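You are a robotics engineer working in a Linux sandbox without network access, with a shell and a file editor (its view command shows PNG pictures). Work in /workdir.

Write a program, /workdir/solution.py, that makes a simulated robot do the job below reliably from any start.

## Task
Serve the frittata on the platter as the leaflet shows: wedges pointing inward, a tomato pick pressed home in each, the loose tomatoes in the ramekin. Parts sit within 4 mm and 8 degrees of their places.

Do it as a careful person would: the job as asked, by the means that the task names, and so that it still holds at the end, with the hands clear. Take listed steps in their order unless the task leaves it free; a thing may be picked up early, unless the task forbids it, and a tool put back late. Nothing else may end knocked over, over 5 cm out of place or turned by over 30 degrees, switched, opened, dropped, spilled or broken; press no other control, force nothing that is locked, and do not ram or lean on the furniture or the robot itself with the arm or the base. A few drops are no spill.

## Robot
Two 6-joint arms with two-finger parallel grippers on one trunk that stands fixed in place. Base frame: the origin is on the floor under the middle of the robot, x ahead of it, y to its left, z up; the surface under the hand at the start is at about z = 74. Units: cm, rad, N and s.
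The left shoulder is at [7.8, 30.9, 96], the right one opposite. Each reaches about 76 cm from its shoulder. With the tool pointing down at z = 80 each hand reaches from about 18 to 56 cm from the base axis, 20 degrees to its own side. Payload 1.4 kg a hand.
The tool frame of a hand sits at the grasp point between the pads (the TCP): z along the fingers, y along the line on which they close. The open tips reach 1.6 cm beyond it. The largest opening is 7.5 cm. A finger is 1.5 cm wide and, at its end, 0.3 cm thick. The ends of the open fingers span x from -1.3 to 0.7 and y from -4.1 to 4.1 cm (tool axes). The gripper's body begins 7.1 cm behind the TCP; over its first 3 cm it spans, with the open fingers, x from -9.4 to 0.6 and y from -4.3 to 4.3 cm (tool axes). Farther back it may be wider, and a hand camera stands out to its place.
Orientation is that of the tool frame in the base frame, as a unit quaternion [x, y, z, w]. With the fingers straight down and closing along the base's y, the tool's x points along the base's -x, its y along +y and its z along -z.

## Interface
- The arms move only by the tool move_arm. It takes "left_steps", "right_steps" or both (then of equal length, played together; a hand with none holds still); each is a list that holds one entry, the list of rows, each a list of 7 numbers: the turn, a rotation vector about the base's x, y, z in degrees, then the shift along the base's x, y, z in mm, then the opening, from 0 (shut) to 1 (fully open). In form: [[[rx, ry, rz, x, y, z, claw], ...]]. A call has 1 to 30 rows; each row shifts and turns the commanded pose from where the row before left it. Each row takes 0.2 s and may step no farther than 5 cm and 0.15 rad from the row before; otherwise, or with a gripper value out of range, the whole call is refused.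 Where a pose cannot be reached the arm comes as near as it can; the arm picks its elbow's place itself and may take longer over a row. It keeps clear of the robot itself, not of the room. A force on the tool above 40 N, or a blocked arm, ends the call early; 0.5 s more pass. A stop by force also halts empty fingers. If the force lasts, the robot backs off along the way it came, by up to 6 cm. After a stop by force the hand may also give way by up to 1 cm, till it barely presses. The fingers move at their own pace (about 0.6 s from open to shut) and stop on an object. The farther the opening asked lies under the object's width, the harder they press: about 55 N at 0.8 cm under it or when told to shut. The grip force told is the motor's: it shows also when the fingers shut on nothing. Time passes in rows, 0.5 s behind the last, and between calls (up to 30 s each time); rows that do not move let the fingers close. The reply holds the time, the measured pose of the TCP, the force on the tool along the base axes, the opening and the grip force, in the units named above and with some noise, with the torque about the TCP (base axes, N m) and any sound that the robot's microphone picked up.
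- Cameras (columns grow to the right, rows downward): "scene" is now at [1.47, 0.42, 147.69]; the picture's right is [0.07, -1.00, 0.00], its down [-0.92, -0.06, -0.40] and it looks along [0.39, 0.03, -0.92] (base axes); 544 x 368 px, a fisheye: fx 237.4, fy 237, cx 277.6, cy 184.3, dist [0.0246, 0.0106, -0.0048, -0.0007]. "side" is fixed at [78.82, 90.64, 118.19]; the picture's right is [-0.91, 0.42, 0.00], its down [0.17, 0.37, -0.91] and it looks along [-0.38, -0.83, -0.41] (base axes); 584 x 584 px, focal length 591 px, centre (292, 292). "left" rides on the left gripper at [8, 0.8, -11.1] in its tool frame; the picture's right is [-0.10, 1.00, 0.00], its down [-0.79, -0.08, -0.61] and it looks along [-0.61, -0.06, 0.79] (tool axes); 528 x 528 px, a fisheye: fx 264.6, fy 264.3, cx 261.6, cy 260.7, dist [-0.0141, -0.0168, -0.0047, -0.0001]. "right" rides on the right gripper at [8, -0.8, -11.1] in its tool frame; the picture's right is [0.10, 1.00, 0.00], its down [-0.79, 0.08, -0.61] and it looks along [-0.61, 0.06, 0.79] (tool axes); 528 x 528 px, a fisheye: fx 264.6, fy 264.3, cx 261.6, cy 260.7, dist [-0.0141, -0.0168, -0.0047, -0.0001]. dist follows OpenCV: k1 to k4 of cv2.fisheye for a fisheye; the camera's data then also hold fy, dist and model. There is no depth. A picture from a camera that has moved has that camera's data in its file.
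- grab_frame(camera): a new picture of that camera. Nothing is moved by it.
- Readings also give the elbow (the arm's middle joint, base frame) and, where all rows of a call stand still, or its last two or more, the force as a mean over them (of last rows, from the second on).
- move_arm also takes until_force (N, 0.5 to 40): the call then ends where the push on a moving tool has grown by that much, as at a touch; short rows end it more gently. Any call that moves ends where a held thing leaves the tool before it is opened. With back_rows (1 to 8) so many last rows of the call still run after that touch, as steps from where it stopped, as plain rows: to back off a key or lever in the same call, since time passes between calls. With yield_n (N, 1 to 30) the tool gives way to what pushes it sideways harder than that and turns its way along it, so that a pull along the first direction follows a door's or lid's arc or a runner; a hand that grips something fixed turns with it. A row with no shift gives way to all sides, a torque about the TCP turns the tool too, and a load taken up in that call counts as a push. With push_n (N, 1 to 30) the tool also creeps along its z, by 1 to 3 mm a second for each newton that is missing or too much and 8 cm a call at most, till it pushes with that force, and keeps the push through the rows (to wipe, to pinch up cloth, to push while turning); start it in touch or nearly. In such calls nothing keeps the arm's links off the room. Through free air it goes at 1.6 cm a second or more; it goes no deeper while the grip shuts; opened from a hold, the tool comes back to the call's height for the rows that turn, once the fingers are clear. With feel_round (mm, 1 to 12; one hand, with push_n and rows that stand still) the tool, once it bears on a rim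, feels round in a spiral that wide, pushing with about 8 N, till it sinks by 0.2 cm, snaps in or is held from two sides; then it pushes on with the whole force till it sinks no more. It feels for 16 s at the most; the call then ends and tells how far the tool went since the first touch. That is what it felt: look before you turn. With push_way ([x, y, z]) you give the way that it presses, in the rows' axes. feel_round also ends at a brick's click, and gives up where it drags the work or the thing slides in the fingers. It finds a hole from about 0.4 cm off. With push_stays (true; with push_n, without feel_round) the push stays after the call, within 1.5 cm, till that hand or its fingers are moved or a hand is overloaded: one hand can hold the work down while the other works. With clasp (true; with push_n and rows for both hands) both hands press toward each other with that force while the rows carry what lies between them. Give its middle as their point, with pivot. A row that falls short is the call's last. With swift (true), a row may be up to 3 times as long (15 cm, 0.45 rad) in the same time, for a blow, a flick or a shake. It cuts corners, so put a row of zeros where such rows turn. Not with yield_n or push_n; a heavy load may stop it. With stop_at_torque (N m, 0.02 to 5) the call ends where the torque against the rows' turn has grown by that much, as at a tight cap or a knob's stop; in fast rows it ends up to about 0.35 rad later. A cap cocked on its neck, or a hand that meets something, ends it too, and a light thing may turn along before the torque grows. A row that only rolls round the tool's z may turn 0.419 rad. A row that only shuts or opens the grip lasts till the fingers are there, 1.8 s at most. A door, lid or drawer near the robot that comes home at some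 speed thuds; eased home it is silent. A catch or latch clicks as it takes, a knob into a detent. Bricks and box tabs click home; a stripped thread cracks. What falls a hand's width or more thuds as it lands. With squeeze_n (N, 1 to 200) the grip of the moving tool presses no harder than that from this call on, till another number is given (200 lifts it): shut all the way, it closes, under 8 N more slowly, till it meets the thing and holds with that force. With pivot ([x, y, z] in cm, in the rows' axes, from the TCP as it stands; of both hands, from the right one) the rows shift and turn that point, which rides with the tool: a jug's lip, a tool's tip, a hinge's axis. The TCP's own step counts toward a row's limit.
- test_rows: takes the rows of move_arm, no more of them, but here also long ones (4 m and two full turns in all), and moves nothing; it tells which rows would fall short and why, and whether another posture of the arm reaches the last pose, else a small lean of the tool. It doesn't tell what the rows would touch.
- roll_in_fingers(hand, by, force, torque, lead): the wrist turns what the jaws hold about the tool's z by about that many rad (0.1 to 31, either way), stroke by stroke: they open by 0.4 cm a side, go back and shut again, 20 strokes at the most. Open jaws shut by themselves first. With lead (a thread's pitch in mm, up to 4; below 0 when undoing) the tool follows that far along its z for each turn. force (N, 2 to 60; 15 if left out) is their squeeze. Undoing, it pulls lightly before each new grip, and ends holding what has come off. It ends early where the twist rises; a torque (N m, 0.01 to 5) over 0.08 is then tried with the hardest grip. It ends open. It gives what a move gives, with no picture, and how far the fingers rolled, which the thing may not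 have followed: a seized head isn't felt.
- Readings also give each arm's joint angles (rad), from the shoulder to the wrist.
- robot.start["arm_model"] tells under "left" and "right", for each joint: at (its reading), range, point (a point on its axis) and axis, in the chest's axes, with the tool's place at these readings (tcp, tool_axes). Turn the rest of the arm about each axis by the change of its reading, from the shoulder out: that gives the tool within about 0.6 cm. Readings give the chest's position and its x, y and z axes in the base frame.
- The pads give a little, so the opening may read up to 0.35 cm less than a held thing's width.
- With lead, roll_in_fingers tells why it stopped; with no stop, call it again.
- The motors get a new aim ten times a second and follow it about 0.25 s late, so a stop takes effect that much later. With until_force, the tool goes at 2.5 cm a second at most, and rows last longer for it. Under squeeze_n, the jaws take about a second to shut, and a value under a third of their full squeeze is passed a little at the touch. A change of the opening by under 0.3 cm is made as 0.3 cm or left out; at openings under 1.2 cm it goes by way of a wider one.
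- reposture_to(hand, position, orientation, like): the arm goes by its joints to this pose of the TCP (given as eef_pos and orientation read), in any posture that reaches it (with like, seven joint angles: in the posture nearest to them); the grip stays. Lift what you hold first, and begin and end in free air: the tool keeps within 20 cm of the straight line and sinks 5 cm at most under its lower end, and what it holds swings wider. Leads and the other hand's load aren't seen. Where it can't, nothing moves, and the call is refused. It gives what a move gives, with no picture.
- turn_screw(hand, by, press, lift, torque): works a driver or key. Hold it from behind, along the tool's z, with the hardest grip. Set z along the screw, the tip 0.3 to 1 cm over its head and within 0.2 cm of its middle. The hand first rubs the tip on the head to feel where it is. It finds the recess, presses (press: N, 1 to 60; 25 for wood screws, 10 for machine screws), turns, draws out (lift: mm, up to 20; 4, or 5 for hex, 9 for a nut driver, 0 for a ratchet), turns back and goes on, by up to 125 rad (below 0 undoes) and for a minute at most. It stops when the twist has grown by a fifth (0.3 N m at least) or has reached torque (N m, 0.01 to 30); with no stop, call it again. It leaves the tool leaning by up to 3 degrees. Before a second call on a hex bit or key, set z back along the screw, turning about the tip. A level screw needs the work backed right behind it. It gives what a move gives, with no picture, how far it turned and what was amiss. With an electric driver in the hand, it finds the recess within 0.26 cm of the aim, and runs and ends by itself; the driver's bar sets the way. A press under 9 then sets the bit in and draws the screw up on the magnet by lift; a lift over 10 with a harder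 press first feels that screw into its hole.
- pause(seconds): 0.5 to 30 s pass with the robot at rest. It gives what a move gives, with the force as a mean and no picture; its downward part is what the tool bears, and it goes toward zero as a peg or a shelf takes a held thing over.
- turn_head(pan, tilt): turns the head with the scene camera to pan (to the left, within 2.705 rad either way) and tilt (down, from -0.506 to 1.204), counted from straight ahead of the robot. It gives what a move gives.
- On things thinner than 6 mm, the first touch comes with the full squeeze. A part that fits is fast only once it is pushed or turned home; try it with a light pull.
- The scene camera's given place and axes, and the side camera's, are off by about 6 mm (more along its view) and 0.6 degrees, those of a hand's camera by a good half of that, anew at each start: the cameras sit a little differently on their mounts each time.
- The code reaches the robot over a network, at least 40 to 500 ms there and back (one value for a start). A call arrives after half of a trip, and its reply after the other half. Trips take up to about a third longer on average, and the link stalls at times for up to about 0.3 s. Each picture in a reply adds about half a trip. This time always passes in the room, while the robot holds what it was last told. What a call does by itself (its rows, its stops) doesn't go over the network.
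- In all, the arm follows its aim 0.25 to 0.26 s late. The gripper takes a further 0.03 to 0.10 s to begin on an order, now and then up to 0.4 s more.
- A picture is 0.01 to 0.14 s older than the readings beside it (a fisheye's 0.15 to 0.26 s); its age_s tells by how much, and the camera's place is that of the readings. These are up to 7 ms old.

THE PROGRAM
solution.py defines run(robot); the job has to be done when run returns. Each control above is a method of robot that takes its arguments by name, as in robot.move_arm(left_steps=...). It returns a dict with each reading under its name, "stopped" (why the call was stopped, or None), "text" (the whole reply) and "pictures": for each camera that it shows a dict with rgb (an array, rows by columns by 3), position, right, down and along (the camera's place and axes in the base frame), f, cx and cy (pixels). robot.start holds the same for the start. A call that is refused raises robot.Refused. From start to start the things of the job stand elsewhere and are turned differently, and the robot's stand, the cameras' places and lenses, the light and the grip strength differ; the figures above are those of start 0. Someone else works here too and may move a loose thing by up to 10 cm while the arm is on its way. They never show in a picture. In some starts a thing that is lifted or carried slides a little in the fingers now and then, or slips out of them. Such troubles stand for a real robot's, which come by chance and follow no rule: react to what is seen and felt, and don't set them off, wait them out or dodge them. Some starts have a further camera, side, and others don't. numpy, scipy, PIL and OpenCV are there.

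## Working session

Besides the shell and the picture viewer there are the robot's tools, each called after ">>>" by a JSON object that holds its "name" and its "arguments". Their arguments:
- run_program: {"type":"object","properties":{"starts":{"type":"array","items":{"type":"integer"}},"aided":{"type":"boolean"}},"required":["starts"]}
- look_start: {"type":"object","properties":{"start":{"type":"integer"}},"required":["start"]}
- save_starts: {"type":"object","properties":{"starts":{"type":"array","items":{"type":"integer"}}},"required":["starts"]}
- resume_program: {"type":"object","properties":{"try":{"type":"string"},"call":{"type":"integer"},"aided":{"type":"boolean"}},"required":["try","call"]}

Start 0 reads:
clock: 0.0
left_eef_pos: [28.23, 43.49, 98.37]
left_orientation: [-0.005, 1.0, 0.007, -0.009]
left_ft_force: [0.7, 0.5, -0.1]
left_wrist_torque: [0.01, 0.03, -0.01]
left_finger_gap: 7.5
left_gripper_force: 0.1
left_joint angles: [-0.459, 0.11, 0.0, 1.696, 1.344, 1.592, -0.447]
left_elbow: [10.38, 32.19, 122.21]
right_eef_pos: [31.87, -23.18, 99.98]
right_orientation: [-0.004, 1.0, 0.01, 0.003]
right_ft_force: [-0.2, 0.4, -0.6]
right_wrist_torque: [0.03, -0.04, 0.02]
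right_finger_gap: 7.5
right_gripper_force: 0.1
right_joint angles: [0.211, 0.14, 0.0, 1.597, 1.396, 1.552, 0.202]
right_elbow: [11.5, -28.79, 122.09]
chest position: [-0.01, 0.01, 95.99]
chest axes: [[1.0, 0.0, 0.0], [0.0, 1.0, 0.0], [0.0, 0.0, 1.0]]
head pan, tilt: [0.07, 1.164]
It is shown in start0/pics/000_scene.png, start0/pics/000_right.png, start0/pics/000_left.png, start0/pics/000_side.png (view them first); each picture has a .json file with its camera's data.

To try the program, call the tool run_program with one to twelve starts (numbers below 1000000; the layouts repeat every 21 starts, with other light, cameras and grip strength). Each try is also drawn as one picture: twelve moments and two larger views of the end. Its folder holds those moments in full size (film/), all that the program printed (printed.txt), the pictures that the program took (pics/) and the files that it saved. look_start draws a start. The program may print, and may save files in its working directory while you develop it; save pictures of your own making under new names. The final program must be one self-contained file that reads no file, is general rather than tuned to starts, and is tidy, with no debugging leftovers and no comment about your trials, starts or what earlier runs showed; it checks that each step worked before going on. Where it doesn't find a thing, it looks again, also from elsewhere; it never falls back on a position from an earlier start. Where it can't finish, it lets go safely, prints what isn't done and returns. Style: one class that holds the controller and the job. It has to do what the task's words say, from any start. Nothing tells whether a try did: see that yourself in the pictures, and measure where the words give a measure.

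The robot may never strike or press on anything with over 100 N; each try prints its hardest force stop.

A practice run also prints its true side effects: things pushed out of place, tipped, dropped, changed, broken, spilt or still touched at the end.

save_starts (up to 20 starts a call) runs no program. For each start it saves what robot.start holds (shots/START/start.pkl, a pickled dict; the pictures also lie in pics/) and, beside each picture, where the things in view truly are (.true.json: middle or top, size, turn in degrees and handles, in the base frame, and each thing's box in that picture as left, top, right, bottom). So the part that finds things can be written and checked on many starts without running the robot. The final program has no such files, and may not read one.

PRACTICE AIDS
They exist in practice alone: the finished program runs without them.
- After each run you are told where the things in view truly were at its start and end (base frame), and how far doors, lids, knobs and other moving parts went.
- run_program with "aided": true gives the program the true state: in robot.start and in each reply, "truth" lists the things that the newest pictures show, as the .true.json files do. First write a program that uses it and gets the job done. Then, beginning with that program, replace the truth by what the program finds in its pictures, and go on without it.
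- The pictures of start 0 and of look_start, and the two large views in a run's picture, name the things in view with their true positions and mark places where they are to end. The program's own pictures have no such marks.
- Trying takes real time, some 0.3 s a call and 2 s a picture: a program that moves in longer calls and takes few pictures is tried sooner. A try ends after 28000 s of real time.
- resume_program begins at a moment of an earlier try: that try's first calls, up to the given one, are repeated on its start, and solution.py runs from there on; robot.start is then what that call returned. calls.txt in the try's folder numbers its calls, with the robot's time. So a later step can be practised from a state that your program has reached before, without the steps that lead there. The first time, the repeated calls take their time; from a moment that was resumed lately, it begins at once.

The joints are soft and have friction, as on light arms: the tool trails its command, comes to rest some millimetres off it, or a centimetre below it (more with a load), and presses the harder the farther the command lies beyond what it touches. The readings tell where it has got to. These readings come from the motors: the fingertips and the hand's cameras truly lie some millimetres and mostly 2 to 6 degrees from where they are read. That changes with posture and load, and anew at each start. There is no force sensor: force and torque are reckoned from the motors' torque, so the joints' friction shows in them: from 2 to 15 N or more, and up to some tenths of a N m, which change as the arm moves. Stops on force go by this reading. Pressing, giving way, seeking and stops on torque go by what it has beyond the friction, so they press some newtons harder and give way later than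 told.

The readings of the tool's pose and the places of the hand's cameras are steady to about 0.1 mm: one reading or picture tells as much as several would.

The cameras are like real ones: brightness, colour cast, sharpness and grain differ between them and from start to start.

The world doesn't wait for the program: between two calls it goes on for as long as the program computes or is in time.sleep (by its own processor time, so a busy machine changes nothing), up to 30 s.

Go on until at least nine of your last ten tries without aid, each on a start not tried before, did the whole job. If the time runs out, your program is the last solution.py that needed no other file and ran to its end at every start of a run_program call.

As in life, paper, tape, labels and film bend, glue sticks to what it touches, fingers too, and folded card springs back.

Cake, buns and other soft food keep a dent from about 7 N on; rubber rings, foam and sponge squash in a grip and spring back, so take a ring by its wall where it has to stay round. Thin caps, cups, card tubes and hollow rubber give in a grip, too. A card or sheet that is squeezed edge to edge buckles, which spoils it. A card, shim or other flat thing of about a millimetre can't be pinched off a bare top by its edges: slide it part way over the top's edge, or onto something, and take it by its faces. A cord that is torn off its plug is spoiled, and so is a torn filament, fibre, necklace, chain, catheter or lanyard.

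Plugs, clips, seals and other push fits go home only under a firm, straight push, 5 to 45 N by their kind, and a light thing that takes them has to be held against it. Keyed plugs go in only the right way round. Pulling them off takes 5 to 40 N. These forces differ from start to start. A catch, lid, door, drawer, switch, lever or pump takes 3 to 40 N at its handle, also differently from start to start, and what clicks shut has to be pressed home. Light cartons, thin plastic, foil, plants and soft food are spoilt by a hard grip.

```bash
cd /workdir; ls -laR . | head -50; cat start0/pics/*.json; nproc; free -g; python3 -c "import cv2, scipy, numpy, sys; print(cv2.__version__, scipy.__version__, numpy.__version__, sys.version)"
```

```text
.:
total 16
drwxr-xr-x  4 agent agent 4096 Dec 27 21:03 .
drwxr-xr-x 22 root  root  4096 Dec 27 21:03 ..
drwxr-xr-x  2 agent agent 4096 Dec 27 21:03 pics
drwxr-xr-x  3 agent agent 4096 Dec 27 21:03 start0

./pics:
total 8
drwxr-xr-x 2 agent agent 4096 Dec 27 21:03 .
drwxr-xr-x 4 agent agent 4096 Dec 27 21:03 ..

./start0:
total 12
drwxr-xr-x 3 agent agent 4096 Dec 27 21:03 .
drwxr-xr-x 4 agent agent 4096 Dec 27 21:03 ..
drwxr-xr-x 2 agent agent 4096 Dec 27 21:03 pics

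./start0/pics:
total 1668
drwxr-xr-x 2 agent agent   4096 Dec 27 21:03 .
drwxr-xr-x 3 agent agent   4096 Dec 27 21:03 ..
-rw-r--r-- 1 agent agent    273 Jan  1  1970 000_left.json
-rw-r--r-- 1 agent agent 398100 Jan  1  1970 000_left.png
-rw-r--r-- 1 agent agent    275 Jan  1  1970 000_right.json
-rw-r--r-- 1 agent agent 426090 Jan  1  1970 000_right.png
-rw-r--r-- 1 agent agent    271 Jan  1  1970 000_scene.json
-rw-r--r-- 1 agent agent 311153 Jan  1  1970 000_scene.png
-rw-r--r-- 1 agent agent    195 Jan  1  1970 000_side.json
-rw-r--r-- 1 agent agent 536813 Jan  1  1970 000_side.png
{"position": [20.4, 44.0, 109.66], "right": [0.0867, 0.9962, 0.0113], "down": [0.7993, -0.0763, 0.596], "along": [0.5947, -0.0426, -0.8029], "f": 264.6, "cx": 261.6, "cy": 260.7, "fy": 264.3, "dist": [-0.0141, -0.0168, -0.0047, -0.0001], "model": "fisheye", "age_s": 0.234}{"position": [23.82, -24.36, 111.0], "right": [-0.1066, 0.9941, 0.0202], "down": [0.7839, 0.0715, 0.6167], "along": [0.6117, 0.0816, -0.7869], "f": 264.6, "cx": 261.6, "cy": 260.7, "fy": 264.3, "dist": [-0.0141, -0.0168, -0.0047, -0.0001], "model": "fisheye", "age_s": 0.218}{"position": [1.47, 0.42, 147.69], "right": [0.0693, -0.9976, 0.0], "down": [-0.9164, -0.0637, -0.3951], "along": [0.3942, 0.0274, -0.9186], "f": 237.4, "cx": 277.6, "cy": 184.3, "fy": 237.0, "dist": [0.0246, 0.0106, -0.0048, -0.0007], "model": "fisheye", "age_s": 0.206}{"position": [78.82, 90.64, 118.19], "right": [-0.9074, 0.4202, 0.0], "down": [0.1702, 0.3675, -0.9143], "along": [-0.3842, -0.8297, -0.405], "f": 591.4, "cx": 292.0, "cy": 292.0, "age_s": 0.051}2
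               total        used        free      shared  buff/cache   available
Mem:               3           0           3           0           0           3
Swap:              0           0           0
4.12.0 1.16.1 2.3.5 3.13.15 (main, Aug  5 2026, 12:25:43) [GCC 15.3.0]
```

View /workdir/start0/pics/000_scene.png

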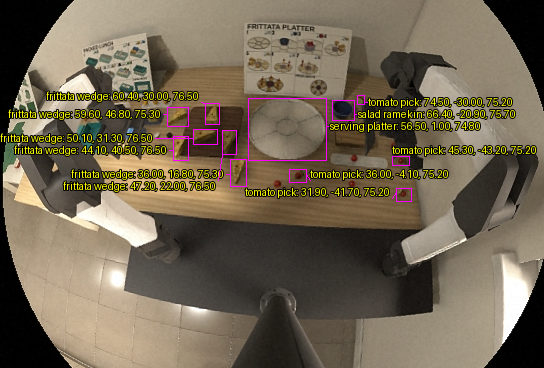

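View /workdir/start0/pics/000_right.png

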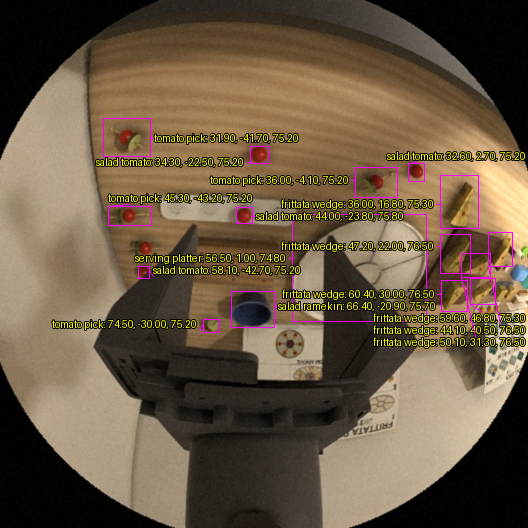

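View /workdir/start0/pics/000_left.png

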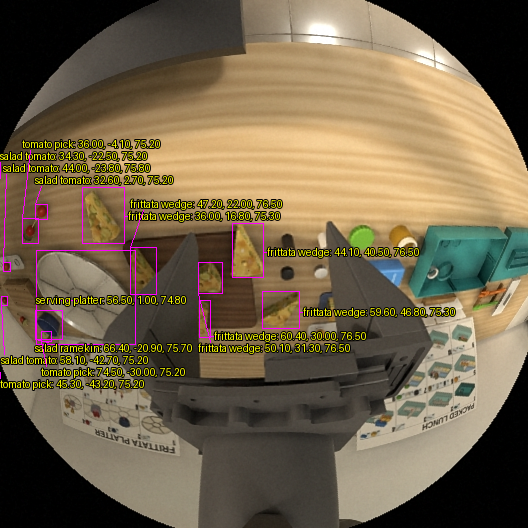

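View /workdir/start0/pics/000_side.png

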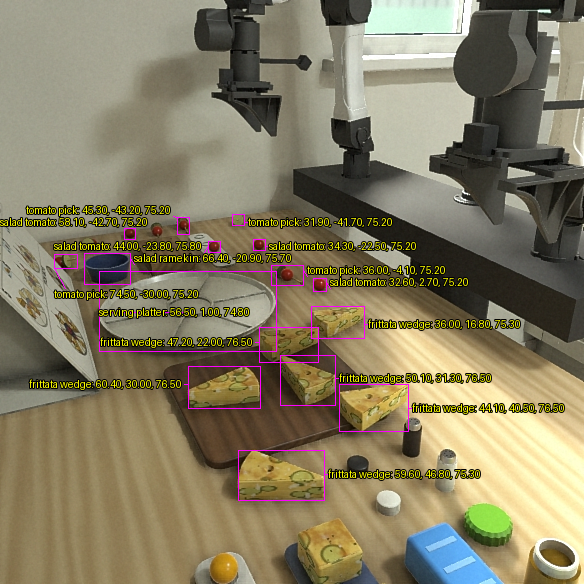

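>>> {"name": "save_starts", "arguments": {"starts": [0,1,2,3,4,5,6,7,8,9,10,11,12,13,14,15,16,17,18,19]}}

```text
shots/0: start.pkl, pics/000_scene.true.json, pics/000_right.true.json, pics/000_left.true.json, pics/000_side.true.json
shots/1: start.pkl, pics/000_scene.true.json, pics/000_right.true.json, pics/000_left.true.json, pics/000_side.true.json
shots/2: start.pkl, pics/000_scene.true.json, pics/000_right.true.json, pics/000_left.true.json, pics/000_side.true.json
shots/3: start.pkl, pics/000_scene.true.json, pics/000_right.true.json, pics/000_left.true.json, pics/000_side.true.json
shots/4: start.pkl, pics/000_scene.true.json, pics/000_right.true.json, pics/000_left.true.json, pics/000_side.true.json
shots/5: start.pkl, pics/000_scene.true.json, pics/000_right.true.json, pics/000_left.true.json, pics/000_side.true.json
shots/6: start.pkl, pics/000_scene.true.json, pics/000_right.true.json, pics/000_left.true.json, pics/000_side.true.json
shots/7: start.pkl, pics/000_scene.true.json, pics/000_right.true.json, pics/000_left.true.json, pics/000_side.true.json
shots/8: start.pkl, pics/000_scene.true.json, pics/000_right.true.json, pics/000_left.true.json, pics/000_side.true.json
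shots/9: start.pkl, pics/000_scene.true.json, pics/000_right.true.json, pics/000_left.true.json, pics/000_side.true.json
shots/10: start.pkl, pics/000_scene.true.json, pics/000_right.true.json, pics/000_left.true.json, pics/000_side.true.json
shots/11: start.pkl, pics/000_scene.true.json, pics/000_right.true.json, pics/000_left.true.json, pics/000_side.true.json
shots/12: start.pkl, pics/000_scene.true.json, pics/000_right.true.json, pics/000_left.true.json, pics/000_side.true.json
shots/13: start.pkl, pics/000_scene.true.json, pics/000_right.true.json, pics/000_left.true.json, pics/000_side.true.json
shots/14: start.pkl, pics/000_scene.true.json, pics/000_right.true.json, pics/000_left.true.json, pics/000_side.true.json
shots/15: start.pkl, pics/000_scene.true.json, pics/000_right.true.json, pics/000_left.true.json, pics/000_side.true.json
shots/16: start.pkl, pics/000_scene.true.json, pics/000_right.true.json, pics/000_left.true.json, pics/000_side.true.json
shots/17: start.pkl, pics/000_scene.true.json, pics/000_right.true.json, pics/000_left.true.json, pics/000_side.true.json
shots/18: start.pkl, pics/000_scene.true.json, pics/000_right.true.json, pics/000_left.true.json, pics/000_side.true.json
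shots/19: start.pkl, pics/000_scene.true.json, pics/000_right.true.json, pics/000_left.true.json, pics/000_side.true.json
```

>>> {"name": "look_start", "arguments": {"start": 1}}

```text
clock: 0.0
left_eef_pos: [30.05, 38.88, 95.03]
left_orientation: [-0.005, 1.0, 0.003, -0.018]
left_ft_force: [-0.1, -0.4, 0.2]
left_wrist_torque: [0.03, 0.0, -0.02]
left_finger_gap: 7.5
left_gripper_force: 0.1
left_joint angles: [-0.295, 0.138, 0.0, 1.803, 1.236, 1.588, -0.284]
left_elbow: [11.41, 31.62, 122.09]
right_eef_pos: [35.73, -37.52, 95.27]
right_orientation: [-0.01, 1.0, -0.003, 0.008]
right_ft_force: [-0.1, -0.6, -0.1]
right_wrist_torque: [0.02, -0.03, 0.04]
right_finger_gap: 7.5
right_gripper_force: 0.1
right_joint angles: [-0.213, 0.284, 0.0, 1.606, 1.236, 1.574, -0.232]
right_elbow: [15.21, -32.0, 121.29]
chest position: [0.01, -0.01, 96.0]
chest axes: [[1.0, 0.0, 0.0], [0.0, 1.0, 0.0], [0.0, 0.0, 1.0]]
head pan, tilt: [-0.538, 0.93]
pictures: runs/002_start1/pics/000_scene.png, runs/002_start1/pics/000_right.png, runs/002_start1/pics/000_left.png, runs/002_start1/pics/000_side.png
```

```bash
cd /workdir; ls shots/0 shots/0/pics runs/002_start1/*; for f in shots/0/pics/*true.json; do echo $f; cat $f; echo; done; python3 -c "
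import pickle
d=pickle.load(open('shots/0/start.pkl','rb'))
for k,v in d.items():
    if k=='pictures':
        for c,p in v.items(): print(c,{a:(b if a!='rgb' else b.shape) for a,b in p.items()})
    else: print(k,repr(v))
"
```

```text
runs/002_start1/pics:
000_left.json
000_left.png
000_right.json
000_right.png
000_scene.json
000_scene.png
000_side.json
000_side.png

shots/0:
pics
start.pkl

shots/0/pics:
000_left.json
000_left.png
000_left.true.json
000_right.json
000_right.png
000_right.true.json
000_scene.json
000_scene.png
000_scene.true.json
000_side.json
000_side.png
000_side.true.json
shots/0/pics/000_left.true.json
{"time_s": 0.0, "things": [{"name": "serving platter", "centre": [56.5, 1.0, 74.8], "size": [29.4, 29.4, 1.6], "yaw": -90.0, "tilt": 0, "foot_top_z": [74.0, 75.6], "box": [36, 250, 135, 344]}, {"name": "salad ramekin", "centre": [66.4, -20.9, 75.7], "size": [8.6, 8.6, 3.4], "yaw": -93.0, "tilt": 0, "foot_top_z": [74.0, 77.4], "box": [35, 310, 62, 339]}, {"name": "salad tomato", "centre": [32.6, 2.7, 75.2], "size": [2.4, 2.4, 2.4], "yaw": 36.0, "tilt": 0, "foot_top_z": [74.0, 76.4], "box": [35, 204, 47, 219]}, {"name": "salad tomato", "centre": [58.1, -42.7, 75.2], "size": [2.4, 2.4, 2.4], "yaw": -22.0, "tilt": 0, "foot_top_z": [74.0, 76.4], "box": [1, 296, 7, 305]}, {"name": "salad tomato", "centre": [44.0, -23.8, 75.8], "size": [2.4, 2.4, 2.4], "yaw": 71.0, "tilt": 31, "foot_top_z": [73.9, 77.8], "box": [3, 262, 10, 271]}, {"name": "salad tomato", "centre": [34.3, -22.5, 75.2], "size": [2.4, 2.4, 2.4], "yaw": -154.0, "tilt": 0, "foot_top_z": [74.0, 76.4], "box": [-9, 229, -2, 240]}, {"name": "frittata wedge", "centre": [59.6, 46.8, 75.3], "size": [8.8, 5.1, 2.6], "yaw": -39.0, "tilt": 0, "foot_top_z": [74.0, 76.6], "box": [262, 291, 299, 328]}, {"name":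 "frittata wedge", "centre": [36.0, 16.8, 75.3], "size": [8.8, 5.1, 2.6], "yaw": 3.0, "tilt": 0, "foot_top_z": [74.0, 76.6], "box": [82, 187, 124, 243]}, {"name": "frittata wedge", "centre": [47.2, 22.0, 76.5], "size": [8.8, 5.1, 2.6], "yaw": 0.0, "tilt": 0, "foot_top_z": [75.2, 77.8], "box": [130, 247, 156, 294]}, {"name": "frittata wedge", "centre": [44.1, 40.5, 76.5], "size": [8.8, 5.1, 2.6], "yaw": 3.0, "tilt": 0, "foot_top_z": [75.2, 77.8], "box": [232, 223, 263, 277]}, {"name": "frittata wedge", "centre": [60.4, 30.0, 76.5], "size": [8.8, 5.1, 2.6], "yaw": 180.0, "tilt": 0, "foot_top_z": [75.2, 77.8], "box": [199, 300, 210, 337]}, {"name": "frittata wedge", "centre": [50.1, 31.3, 76.5], "size": [8.8, 5.1, 2.6], "yaw": 103.0, "tilt": 0, "foot_top_z": [75.2, 77.8], "box": [198, 262, 222, 293]}, {"name": "tomato pick", "centre": [36.0, -4.1, 75.2], "size": [2.7, 2.7, 7.6], "yaw": 122.0, "tilt": 105, "foot_top_z": [73.0, 77.5], "box": [22, 218, 38, 243]}, {"name": "tomato pick", "centre": [74.5, -30.0, 75.2], "size": [2.7, 2.7, 7.6], "yaw": -27.0, "tilt": 105, "foot_top_z": [73.0, 77.5], "box": [41, 331, 51, 341]}, {"name": "tomato pick", "centre": [31.9, -41.7, 75.2], "size": [2.7, 2.7, 7.6], "yaw": -117.0, "tilt": 105, "foot_top_z": [73.0, 77.5]}, {"name": "tomato pick", "centre": [45.3, -43.2, 75.2], "size": [2.7, 2.7, 7.6], "yaw": 87.0, "tilt": 105, "foot_top_z": [73.0, 77.5], "box": [-18, 267, -8, 277]}]}
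shots/0/pics/000_right.true.json
{"time_s": 0.0, "things": [{"name": "serving platter", "centre": [56.5, 1.0, 74.8], "size": [29.4, 29.4, 1.6], "yaw": -90.0, "tilt": 0, "foot_top_z": [74.0, 75.6], "box": [292, 214, 426, 321]}, {"name": "salad ramekin", "centre": [66.4, -20.9, 75.7], "size": [8.6, 8.6, 3.4], "yaw": -93.0, "tilt": 0, "foot_top_z": [74.0, 77.4], "box": [231, 291, 274, 327]}, {"name": "salad tomato", "centre": [32.6, 2.7, 75.2], "size": [2.4, 2.4, 2.4], "yaw": 36.0, "tilt": 0, "foot_top_z": [74.0, 76.4], "box": [408, 163, 424, 181]}, {"name": "salad tomato", "centre": [58.1, -42.7, 75.2], "size": [2.4, 2.4, 2.4], "yaw": -22.0, "tilt": 0, "foot_top_z": [74.0, 76.4], "box": [138, 266, 149, 278]}, {"name": "salad tomato", "centre": [44.0, -23.8, 75.8], "size": [2.4, 2.4, 2.4], "yaw": 71.0, "tilt": 31, "foot_top_z": [73.9, 77.8], "box": [236, 207, 252, 223]}, {"name": "salad tomato", "centre": [34.3, -22.5, 75.2], "size": [2.4, 2.4, 2.4], "yaw": -154.0, "tilt": 0, "foot_top_z": [74.0, 76.4], "box": [250, 146, 268, 163]}, {"name": "frittata wedge", "centre": [59.6, 46.8, 75.3], "size": [8.8, 5.1, 2.6], "yaw": -39.0, "tilt": 0, "foot_top_z": [74.0, 76.6], "box": [470, 278, 495, 304]}, {"name": "frittata wedge", "centre": [36.0, 16.8, 75.3], "size": [8.8, 5.1, 2.6], "yaw": 3.0, "tilt": 0, "foot_top_z": [74.0, 76.6], "box": [440, 175, 478, 228]}, {"name": "frittata wedge", "centre": [47.2, 22.0, 76.5], "size": [8.8, 5.1, 2.6], "yaw": 0.0, "tilt": 0, "foot_top_z": [75.2, 77.8], "box": [440, 234, 470, 273]}, {"name": "frittata wedge", "centre": [44.1, 40.5, 76.5], "size": [8.8, 5.1, 2.6], "yaw": 3.0, "tilt": 0, "foot_top_z": [75.2, 77.8], "box": [488, 232, 512, 266]}, {"name": "frittata wedge", "centre": [60.4, 30.0, 76.5], "size": [8.8, 5.1, 2.6], "yaw": 180.0, "tilt":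 0, "foot_top_z": [75.2, 77.8], "box": [441, 280, 467, 311]}, {"name": "frittata wedge", "centre": [50.1, 31.3, 76.5], "size": [8.8, 5.1, 2.6], "yaw": 103.0, "tilt": 0, "foot_top_z": [75.2, 77.8], "box": [461, 253, 490, 277]}, {"name": "tomato pick", "centre": [36.0, -4.1, 75.2], "size": [2.7, 2.7, 7.6], "yaw": 122.0, "tilt": 105, "foot_top_z": [73.0, 77.5], "box": [355, 167, 397, 197]}, {"name": "tomato pick", "centre": [74.5, -30.0, 75.2], "size": [2.7, 2.7, 7.6], "yaw": -27.0, "tilt": 105, "foot_top_z": [73.0, 77.5], "box": [203, 319, 219, 332]}, {"name": "tomato pick", "centre": [31.9, -41.7, 75.2], "size": [2.7, 2.7, 7.6], "yaw": -117.0, "tilt": 105, "foot_top_z": [73.0, 77.5], "box": [103, 118, 150, 156]}, {"name": "tomato pick", "centre": [45.3, -43.2, 75.2], "size": [2.7, 2.7, 7.6], "yaw": 87.0, "tilt": 105, "foot_top_z": [73.0, 77.5], "box": [108, 206, 151, 225]}]}
shots/0/pics/000_scene.true.json
{"time_s": 0.0, "things": [{"name": "serving platter", "centre": [56.5, 1.0, 74.8], "size": [29.4, 29.4, 1.6], "yaw": -90.0, "tilt": 0, "foot_top_z": [74.0, 75.6], "box": [248, 98, 326, 160]}, {"name": "salad ramekin", "centre": [66.4, -20.9, 75.7], "size": [8.6, 8.6, 3.4], "yaw": -93.0, "tilt": 0, "foot_top_z": [74.0, 77.4], "box": [332, 100, 354, 120]}, {"name": "salad tomato", "centre": [32.6, 2.7, 75.2], "size": [2.4, 2.4, 2.4], "yaw": 36.0, "tilt": 0, "foot_top_z": [74.0, 76.4]}, {"name": "salad tomato", "centre": [58.1, -42.7, 75.2], "size": [2.4, 2.4, 2.4], "yaw": -22.0, "tilt": 0, "foot_top_z": [74.0, 76.4]}, {"name": "salad tomato", "centre": [44.0, -23.8, 75.8], "size": [2.4, 2.4, 2.4], "yaw": 71.0, "tilt": 31, "foot_top_z": [73.9, 77.8]}, {"name": "salad tomato", "centre": [34.3, -22.5, 75.2], "size": [2.4, 2.4, 2.4], "yaw": -154.0, "tilt": 0, "foot_top_z":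 [74.0, 76.4]}, {"name": "frittata wedge", "centre": [59.6, 46.8, 75.3], "size": [8.8, 5.1, 2.6], "yaw": -39.0, "tilt": 0, "foot_top_z": [74.0, 76.6], "box": [167, 107, 188, 126]}, {"name": "frittata wedge", "centre": [36.0, 16.8, 75.3], "size": [8.8, 5.1, 2.6], "yaw": 3.0, "tilt": 0, "foot_top_z": [74.0, 76.6], "box": [230, 159, 246, 186]}, {"name": "frittata wedge", "centre": [47.2, 22.0, 76.5], "size": [8.8, 5.1, 2.6], "yaw": 0.0, "tilt": 0, "foot_top_z": [75.2, 77.8], "box": [222, 130, 236, 154]}, {"name": "frittata wedge", "centre": [44.1, 40.5, 76.5], "size": [8.8, 5.1, 2.6], "yaw": 3.0, "tilt": 0, "foot_top_z": [75.2, 77.8], "box": [173, 136, 188, 160]}, {"name": "frittata wedge", "centre": [60.4, 30.0, 76.5], "size": [8.8, 5.1, 2.6], "yaw": 180.0, "tilt": 0, "foot_top_z": [75.2, 77.8], "box": [205, 103, 219, 124]}, {"name": "frittata wedge", "centre": [50.1, 31.3, 76.5], "size": [8.8, 5.1, 2.6], "yaw": 103.0, "tilt": 0, "foot_top_z": [75.2, 77.8], "box": [193, 129, 217, 144]}, {"name": "tomato pick", "centre": [36.0, -4.1, 75.2], "size": [2.7, 2.7, 7.6], "yaw": 122.0, "tilt": 105, "foot_top_z": [73.0, 77.5], "box": [289, 169, 306, 182]}, {"name": "tomato pick", "centre": [74.5, -30.0, 75.2], "size": [2.7, 2.7, 7.6], "yaw": -27.0, "tilt": 105, "foot_top_z": [73.0, 77.5], "box": [357, 95, 364, 104]}, {"name": "tomato pick", "centre": [31.9, -41.7, 75.2], "size": [2.7, 2.7, 7.6], "yaw": -117.0, "tilt": 105, "foot_top_z": [73.0, 77.5], "box": [396, 188, 411, 201]}, {"name": "tomato pick", "centre": [45.3, -43.2, 75.2], "size": [2.7, 2.7, 7.6], "yaw": 87.0, "tilt": 105, "foot_top_z": [73.0, 77.5], "box": [392, 156, 409, 165]}]}
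shots/0/pics/000_side.true.json
{"time_s": 0.0, "things": [{"name": "serving platter", "centre": [56.5, 1.0, 74.8], "size": [29.4, 29.4, 1.6], "yaw": -90.0, "tilt": 0, "foot_top_z": [74.0, 75.6], "box": [99, 271, 276, 351]}, {"name": "salad ramekin", "centre": [66.4, -20.9, 75.7], "size": [8.6, 8.6, 3.4], "yaw": -93.0, "tilt": 0, "foot_top_z": [74.0, 77.4], "box": [84, 253, 130, 284]}, {"name": "salad tomato", "centre": [32.6, 2.7, 75.2], "size": [2.4, 2.4, 2.4], "yaw": 36.0, "tilt": 0, "foot_top_z": [74.0, 76.4], "box": [313, 278, 326, 291]}, {"name": "salad tomato", "centre": [58.1, -42.7, 75.2], "size": [2.4, 2.4, 2.4], "yaw": -22.0, "tilt": 0, "foot_top_z": [74.0, 76.4], "box": [124, 228, 135, 239]}, {"name": "salad tomato", "centre": [44.0, -23.8, 75.8], "size": [2.4, 2.4, 2.4], "yaw": 71.0, "tilt": 31, "foot_top_z": [73.9, 77.8], "box": [208, 241, 220, 252]}, {"name": "salad tomato", "centre": [34.3, -22.5, 75.2], "size": [2.4, 2.4, 2.4], "yaw": -154.0, "tilt": 0, "foot_top_z": [74.0, 76.4], "box": [253, 239, 265, 250]}, {"name": "frittata wedge", "centre": [59.6, 46.8, 75.3], "size": [8.8, 5.1, 2.6], "yaw": -39.0, "tilt": 0, "foot_top_z": [74.0, 76.6], "box": [238, 450, 324, 500]}, {"name": "frittata wedge", "centre": [36.0, 16.8, 75.3], "size": [8.8, 5.1, 2.6], "yaw": 3.0, "tilt": 0, "foot_top_z": [74.0, 76.6], "box": [311, 306, 364, 338]}, {"name": "frittata wedge", "centre": [47.2, 22.0, 76.5], "size": [8.8, 5.1, 2.6], "yaw": 0.0, "tilt": 0, "foot_top_z": [75.2, 77.8], "box": [259, 327, 318, 362]}, {"name": "frittata wedge", "centre": [44.1, 40.5, 76.5], "size": [8.8, 5.1, 2.6], "yaw": 3.0, "tilt": 0, "foot_top_z": [75.2, 77.8], "box": [339, 384, 408, 431]}, {"name": "frittata wedge", "centre": [60.4, 30.0, 76.5], "size": [8.8, 5.1, 2.6], "yaw": 180.0, "tilt":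 0, "foot_top_z": [75.2, 77.8], "box": [188, 366, 260, 408]}, {"name": "frittata wedge", "centre": [50.1, 31.3, 76.5], "size": [8.8, 5.1, 2.6], "yaw": 103.0, "tilt": 0, "foot_top_z": [75.2, 77.8], "box": [280, 355, 335, 405]}, {"name": "tomato pick", "centre": [36.0, -4.1, 75.2], "size": [2.7, 2.7, 7.6], "yaw": 122.0, "tilt": 105, "foot_top_z": [73.0, 77.5], "box": [271, 265, 303, 285]}, {"name": "tomato pick", "centre": [74.5, -30.0, 75.2], "size": [2.7, 2.7, 7.6], "yaw": -27.0, "tilt": 105, "foot_top_z": [73.0, 77.5], "box": [54, 254, 77, 268]}, {"name": "tomato pick", "centre": [31.9, -41.7, 75.2], "size": [2.7, 2.7, 7.6], "yaw": -117.0, "tilt": 105, "foot_top_z": [73.0, 77.5], "box": [232, 214, 244, 225]}, {"name": "tomato pick", "centre": [45.3, -43.2, 75.2], "size": [2.7, 2.7, 7.6], "yaw": 87.0, "tilt": 105, "foot_top_z": [73.0, 77.5], "box": [177, 217, 189, 234]}]}
stopped None
text 'clock: 0.0\nleft_eef_pos: [28.23, 43.49, 98.37]\nleft_orientation: [-0.005, 1.0, 0.007, -0.009]\nleft_ft_force: [0.7, 0.5, -0.1]\nleft_wrist_torque: [0.01, 0.03, -0.01]\nleft_finger_gap: 7.5\nleft_gripper_force: 0.1\nleft_joint angles: [-0.459, 0.11, 0.0, 1.696, 1.344, 1.592, -0.447]\nleft_elbow: [10.38, 32.19, 122.21]\nright_eef_pos: [31.87, -23.18, 99.98]\nright_orientation: [-0.004, 1.0, 0.01, 0.003]\nright_ft_force: [-0.2, 0.4, -0.6]\nright_wrist_torque: [0.03, -0.04, 0.02]\nright_finger_gap: 7.5\nright_gripper_force: 0.1\nright_joint angles: [0.211, 0.14, 0.0, 1.597, 1.396, 1.552, 0.202]\nright_elbow: [11.5, -28.79, 122.09]\nchest position: [-0.01, 0.01, 95.99]\nchest axes: [[1.0, 0.0, 0.0], [0.0, 1.0, 0.0], [0.0, 0.0, 1.0]]\nhead pan, tilt: [0.07, 1.164]'
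clock 0.0
left_eef_pos [28.23, 43.49, 98.37]
left_orientation [-0.005, 1.0, 0.007, -0.009]
left_ft_force [0.7, 0.5, -0.1]
left_wrist_torque [0.01, 0.03, -0.01]
left_finger_gap 7.5
left_gripper_force 0.1
left_joint angles [-0.459, 0.11, 0.0, 1.696, 1.344, 1.592, -0.447]
left_elbow [10.38, 32.19, 122.21]
right_eef_pos [31.87, -23.18, 99.98]
right_orientation [-0.004, 1.0, 0.01, 0.003]
right_ft_force [-0.2, 0.4, -0.6]
right_wrist_torque [0.03, -0.04, 0.02]
right_finger_gap 7.5
right_gripper_force 0.1
right_joint angles [0.211, 0.14, 0.0, 1.597, 1.396, 1.552, 0.202]
right_elbow [11.5, -28.79, 122.09]
chest position [-0.01, 0.01, 95.99]
chest axes [[1.0, 0.0, 0.0], [0.0, 1.0, 0.0], [0.0, 0.0, 1.0]]
head pan, tilt [0.07, 1.164]
scene {'position': array([  1.47,   0.42, 147.69]), 'right': array([ 0.0693, -0.9976,  0.    ]), 'down': array([-0.9164, -0.0637, -0.3951]), 'along': array([ 0.3942,  0.0274, -0.9186]), 'f': 237.4, 'cx': 277.6, 'cy': 184.3, 'fy': 237.0, 'dist': array([ 0.0246,  0.0106, -0.0048, -0.0007]), 'model': 'fisheye', 'age_s': 0.206, 'rgb': (368, 544, 3)}
right {'position': array([ 23.82, -24.36, 111.  ]), 'right': array([-0.1066,  0.9941,  0.0202]), 'down': array([0.7839, 0.0715, 0.6167]), 'along': array([ 0.6117,  0.0816, -0.7869]), 'f': 264.6, 'cx': 261.6, 'cy': 260.7, 'fy': 264.3, 'dist': array([-0.0141, -0.0168, -0.0047, -0.0001]), 'model': 'fisheye', 'age_s': 0.218, 'rgb': (528, 528, 3)}
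left {'position': array([ 20.4 ,  44.  , 109.66]), 'right': array([0.0867, 0.9962, 0.0113]), 'down': array([ 0.7993, -0.0763,  0.596 ]), 'along': array([ 0.5947, -0.0426, -0.8029]), 'f': 264.6, 'cx': 261.6, 'cy': 260.7, 'fy': 264.3, 'dist': array([-0.0141, -0.0168, -0.0047, -0.0001]), 'model': 'fisheye', 'age_s': 0.234, 'rgb': (528, 528, 3)}
side {'position': array([ 78.82,  90.64, 118.19]), 'right': array([-0.9074,  0.4202,  0.    ]), 'down': array([ 0.1702,  0.3675, -0.9143]), 'along': array([-0.3842, -0.8297, -0.405 ]), 'f': 591.4, 'cx': 292.0, 'cy': 292.0, 'age_s': 0.051, 'rgb': (584, 584, 3)}
arm_model {'left': {'at': [-0.45885, 0.11048, 0.0, 1.69716, 1.34443, 1.59139, -0.44768], 'range': [[-2.58309, 3.01942], [-1.53589, 2.05949], [0.0, 0.0], [0.03491, 3.05433], [-1.53589, 1.53589], [0.03491, 3.10669], [-2.05949, 2.05949]], 'point': [[6.0, 30.0, -4.09], [7.79, 30.88, 0.0], [7.79, 30.88, 0.0], [10.4, 32.17, 26.24], [33.02, 43.34, 26.32], [36.49, 45.06, 18.88], [32.88, 43.36, 15.4]], 'axis': [[0.0, 0.0, -1.0], [-0.4428, 0.8966, 0.0], [0.0, 0.0, 0.0], [-0.4428, 0.8966, 0.0], [-0.4428, 0.8966, 0.0], [0.8966, 0.4428, -0.0104], [0.0184, -0.0138, 0.9997]], 'slides': [False, False, False, False, False, False, False], 'tcp': [28.24, 43.49, 2.38], 'tool_axes': [[-0.9998, -0.0112, 0.0182], [-0.0109, 0.9998, 0.014], [-0.0184, 0.0138, -0.9997]]}, 'right': {'at': [0.21188, 0.13893, 0.0, 1.5968, 1.39661, 1.55073, 0.20298], 'range': [[-2.58309, 3.01942], [-1.53589, 2.05949], [0.0, 0.0], [0.03491, 3.05433], [-1.53589, 1.53589], [0.03491, 3.10669], [-2.05949, 2.05949]], 'point': [[6.0, -30.0, -4.09], [7.95, -29.58, 0.0], [7.95, -29.58, 0.0], [11.53, -28.81, 26.15], [36.12, -23.52, 28.04], [40.05, -22.67, 20.68], [36.2, -23.43, 17.11]], 'axis': [[0.0, 0.0, 1.0], [-0.2104, 0.9776, 0.0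], [0.0, 0.0, 0.0], [-0.2104, 0.9776, 0.0], [-0.2104, 0.9776, 0.0], [-0.9776, -0.2104, -0.0092], [0.0048, 0.0215, -0.9998]], 'slides': [False, False, False, False, False, False, False], 'tcp': [31.87, -23.19, 3.99], 'tool_axes': [[-0.9999, -0.0091, -0.005], [-0.0092, 0.9997, 0.0214], [0.0048, 0.0215, -0.9998]]}}
```

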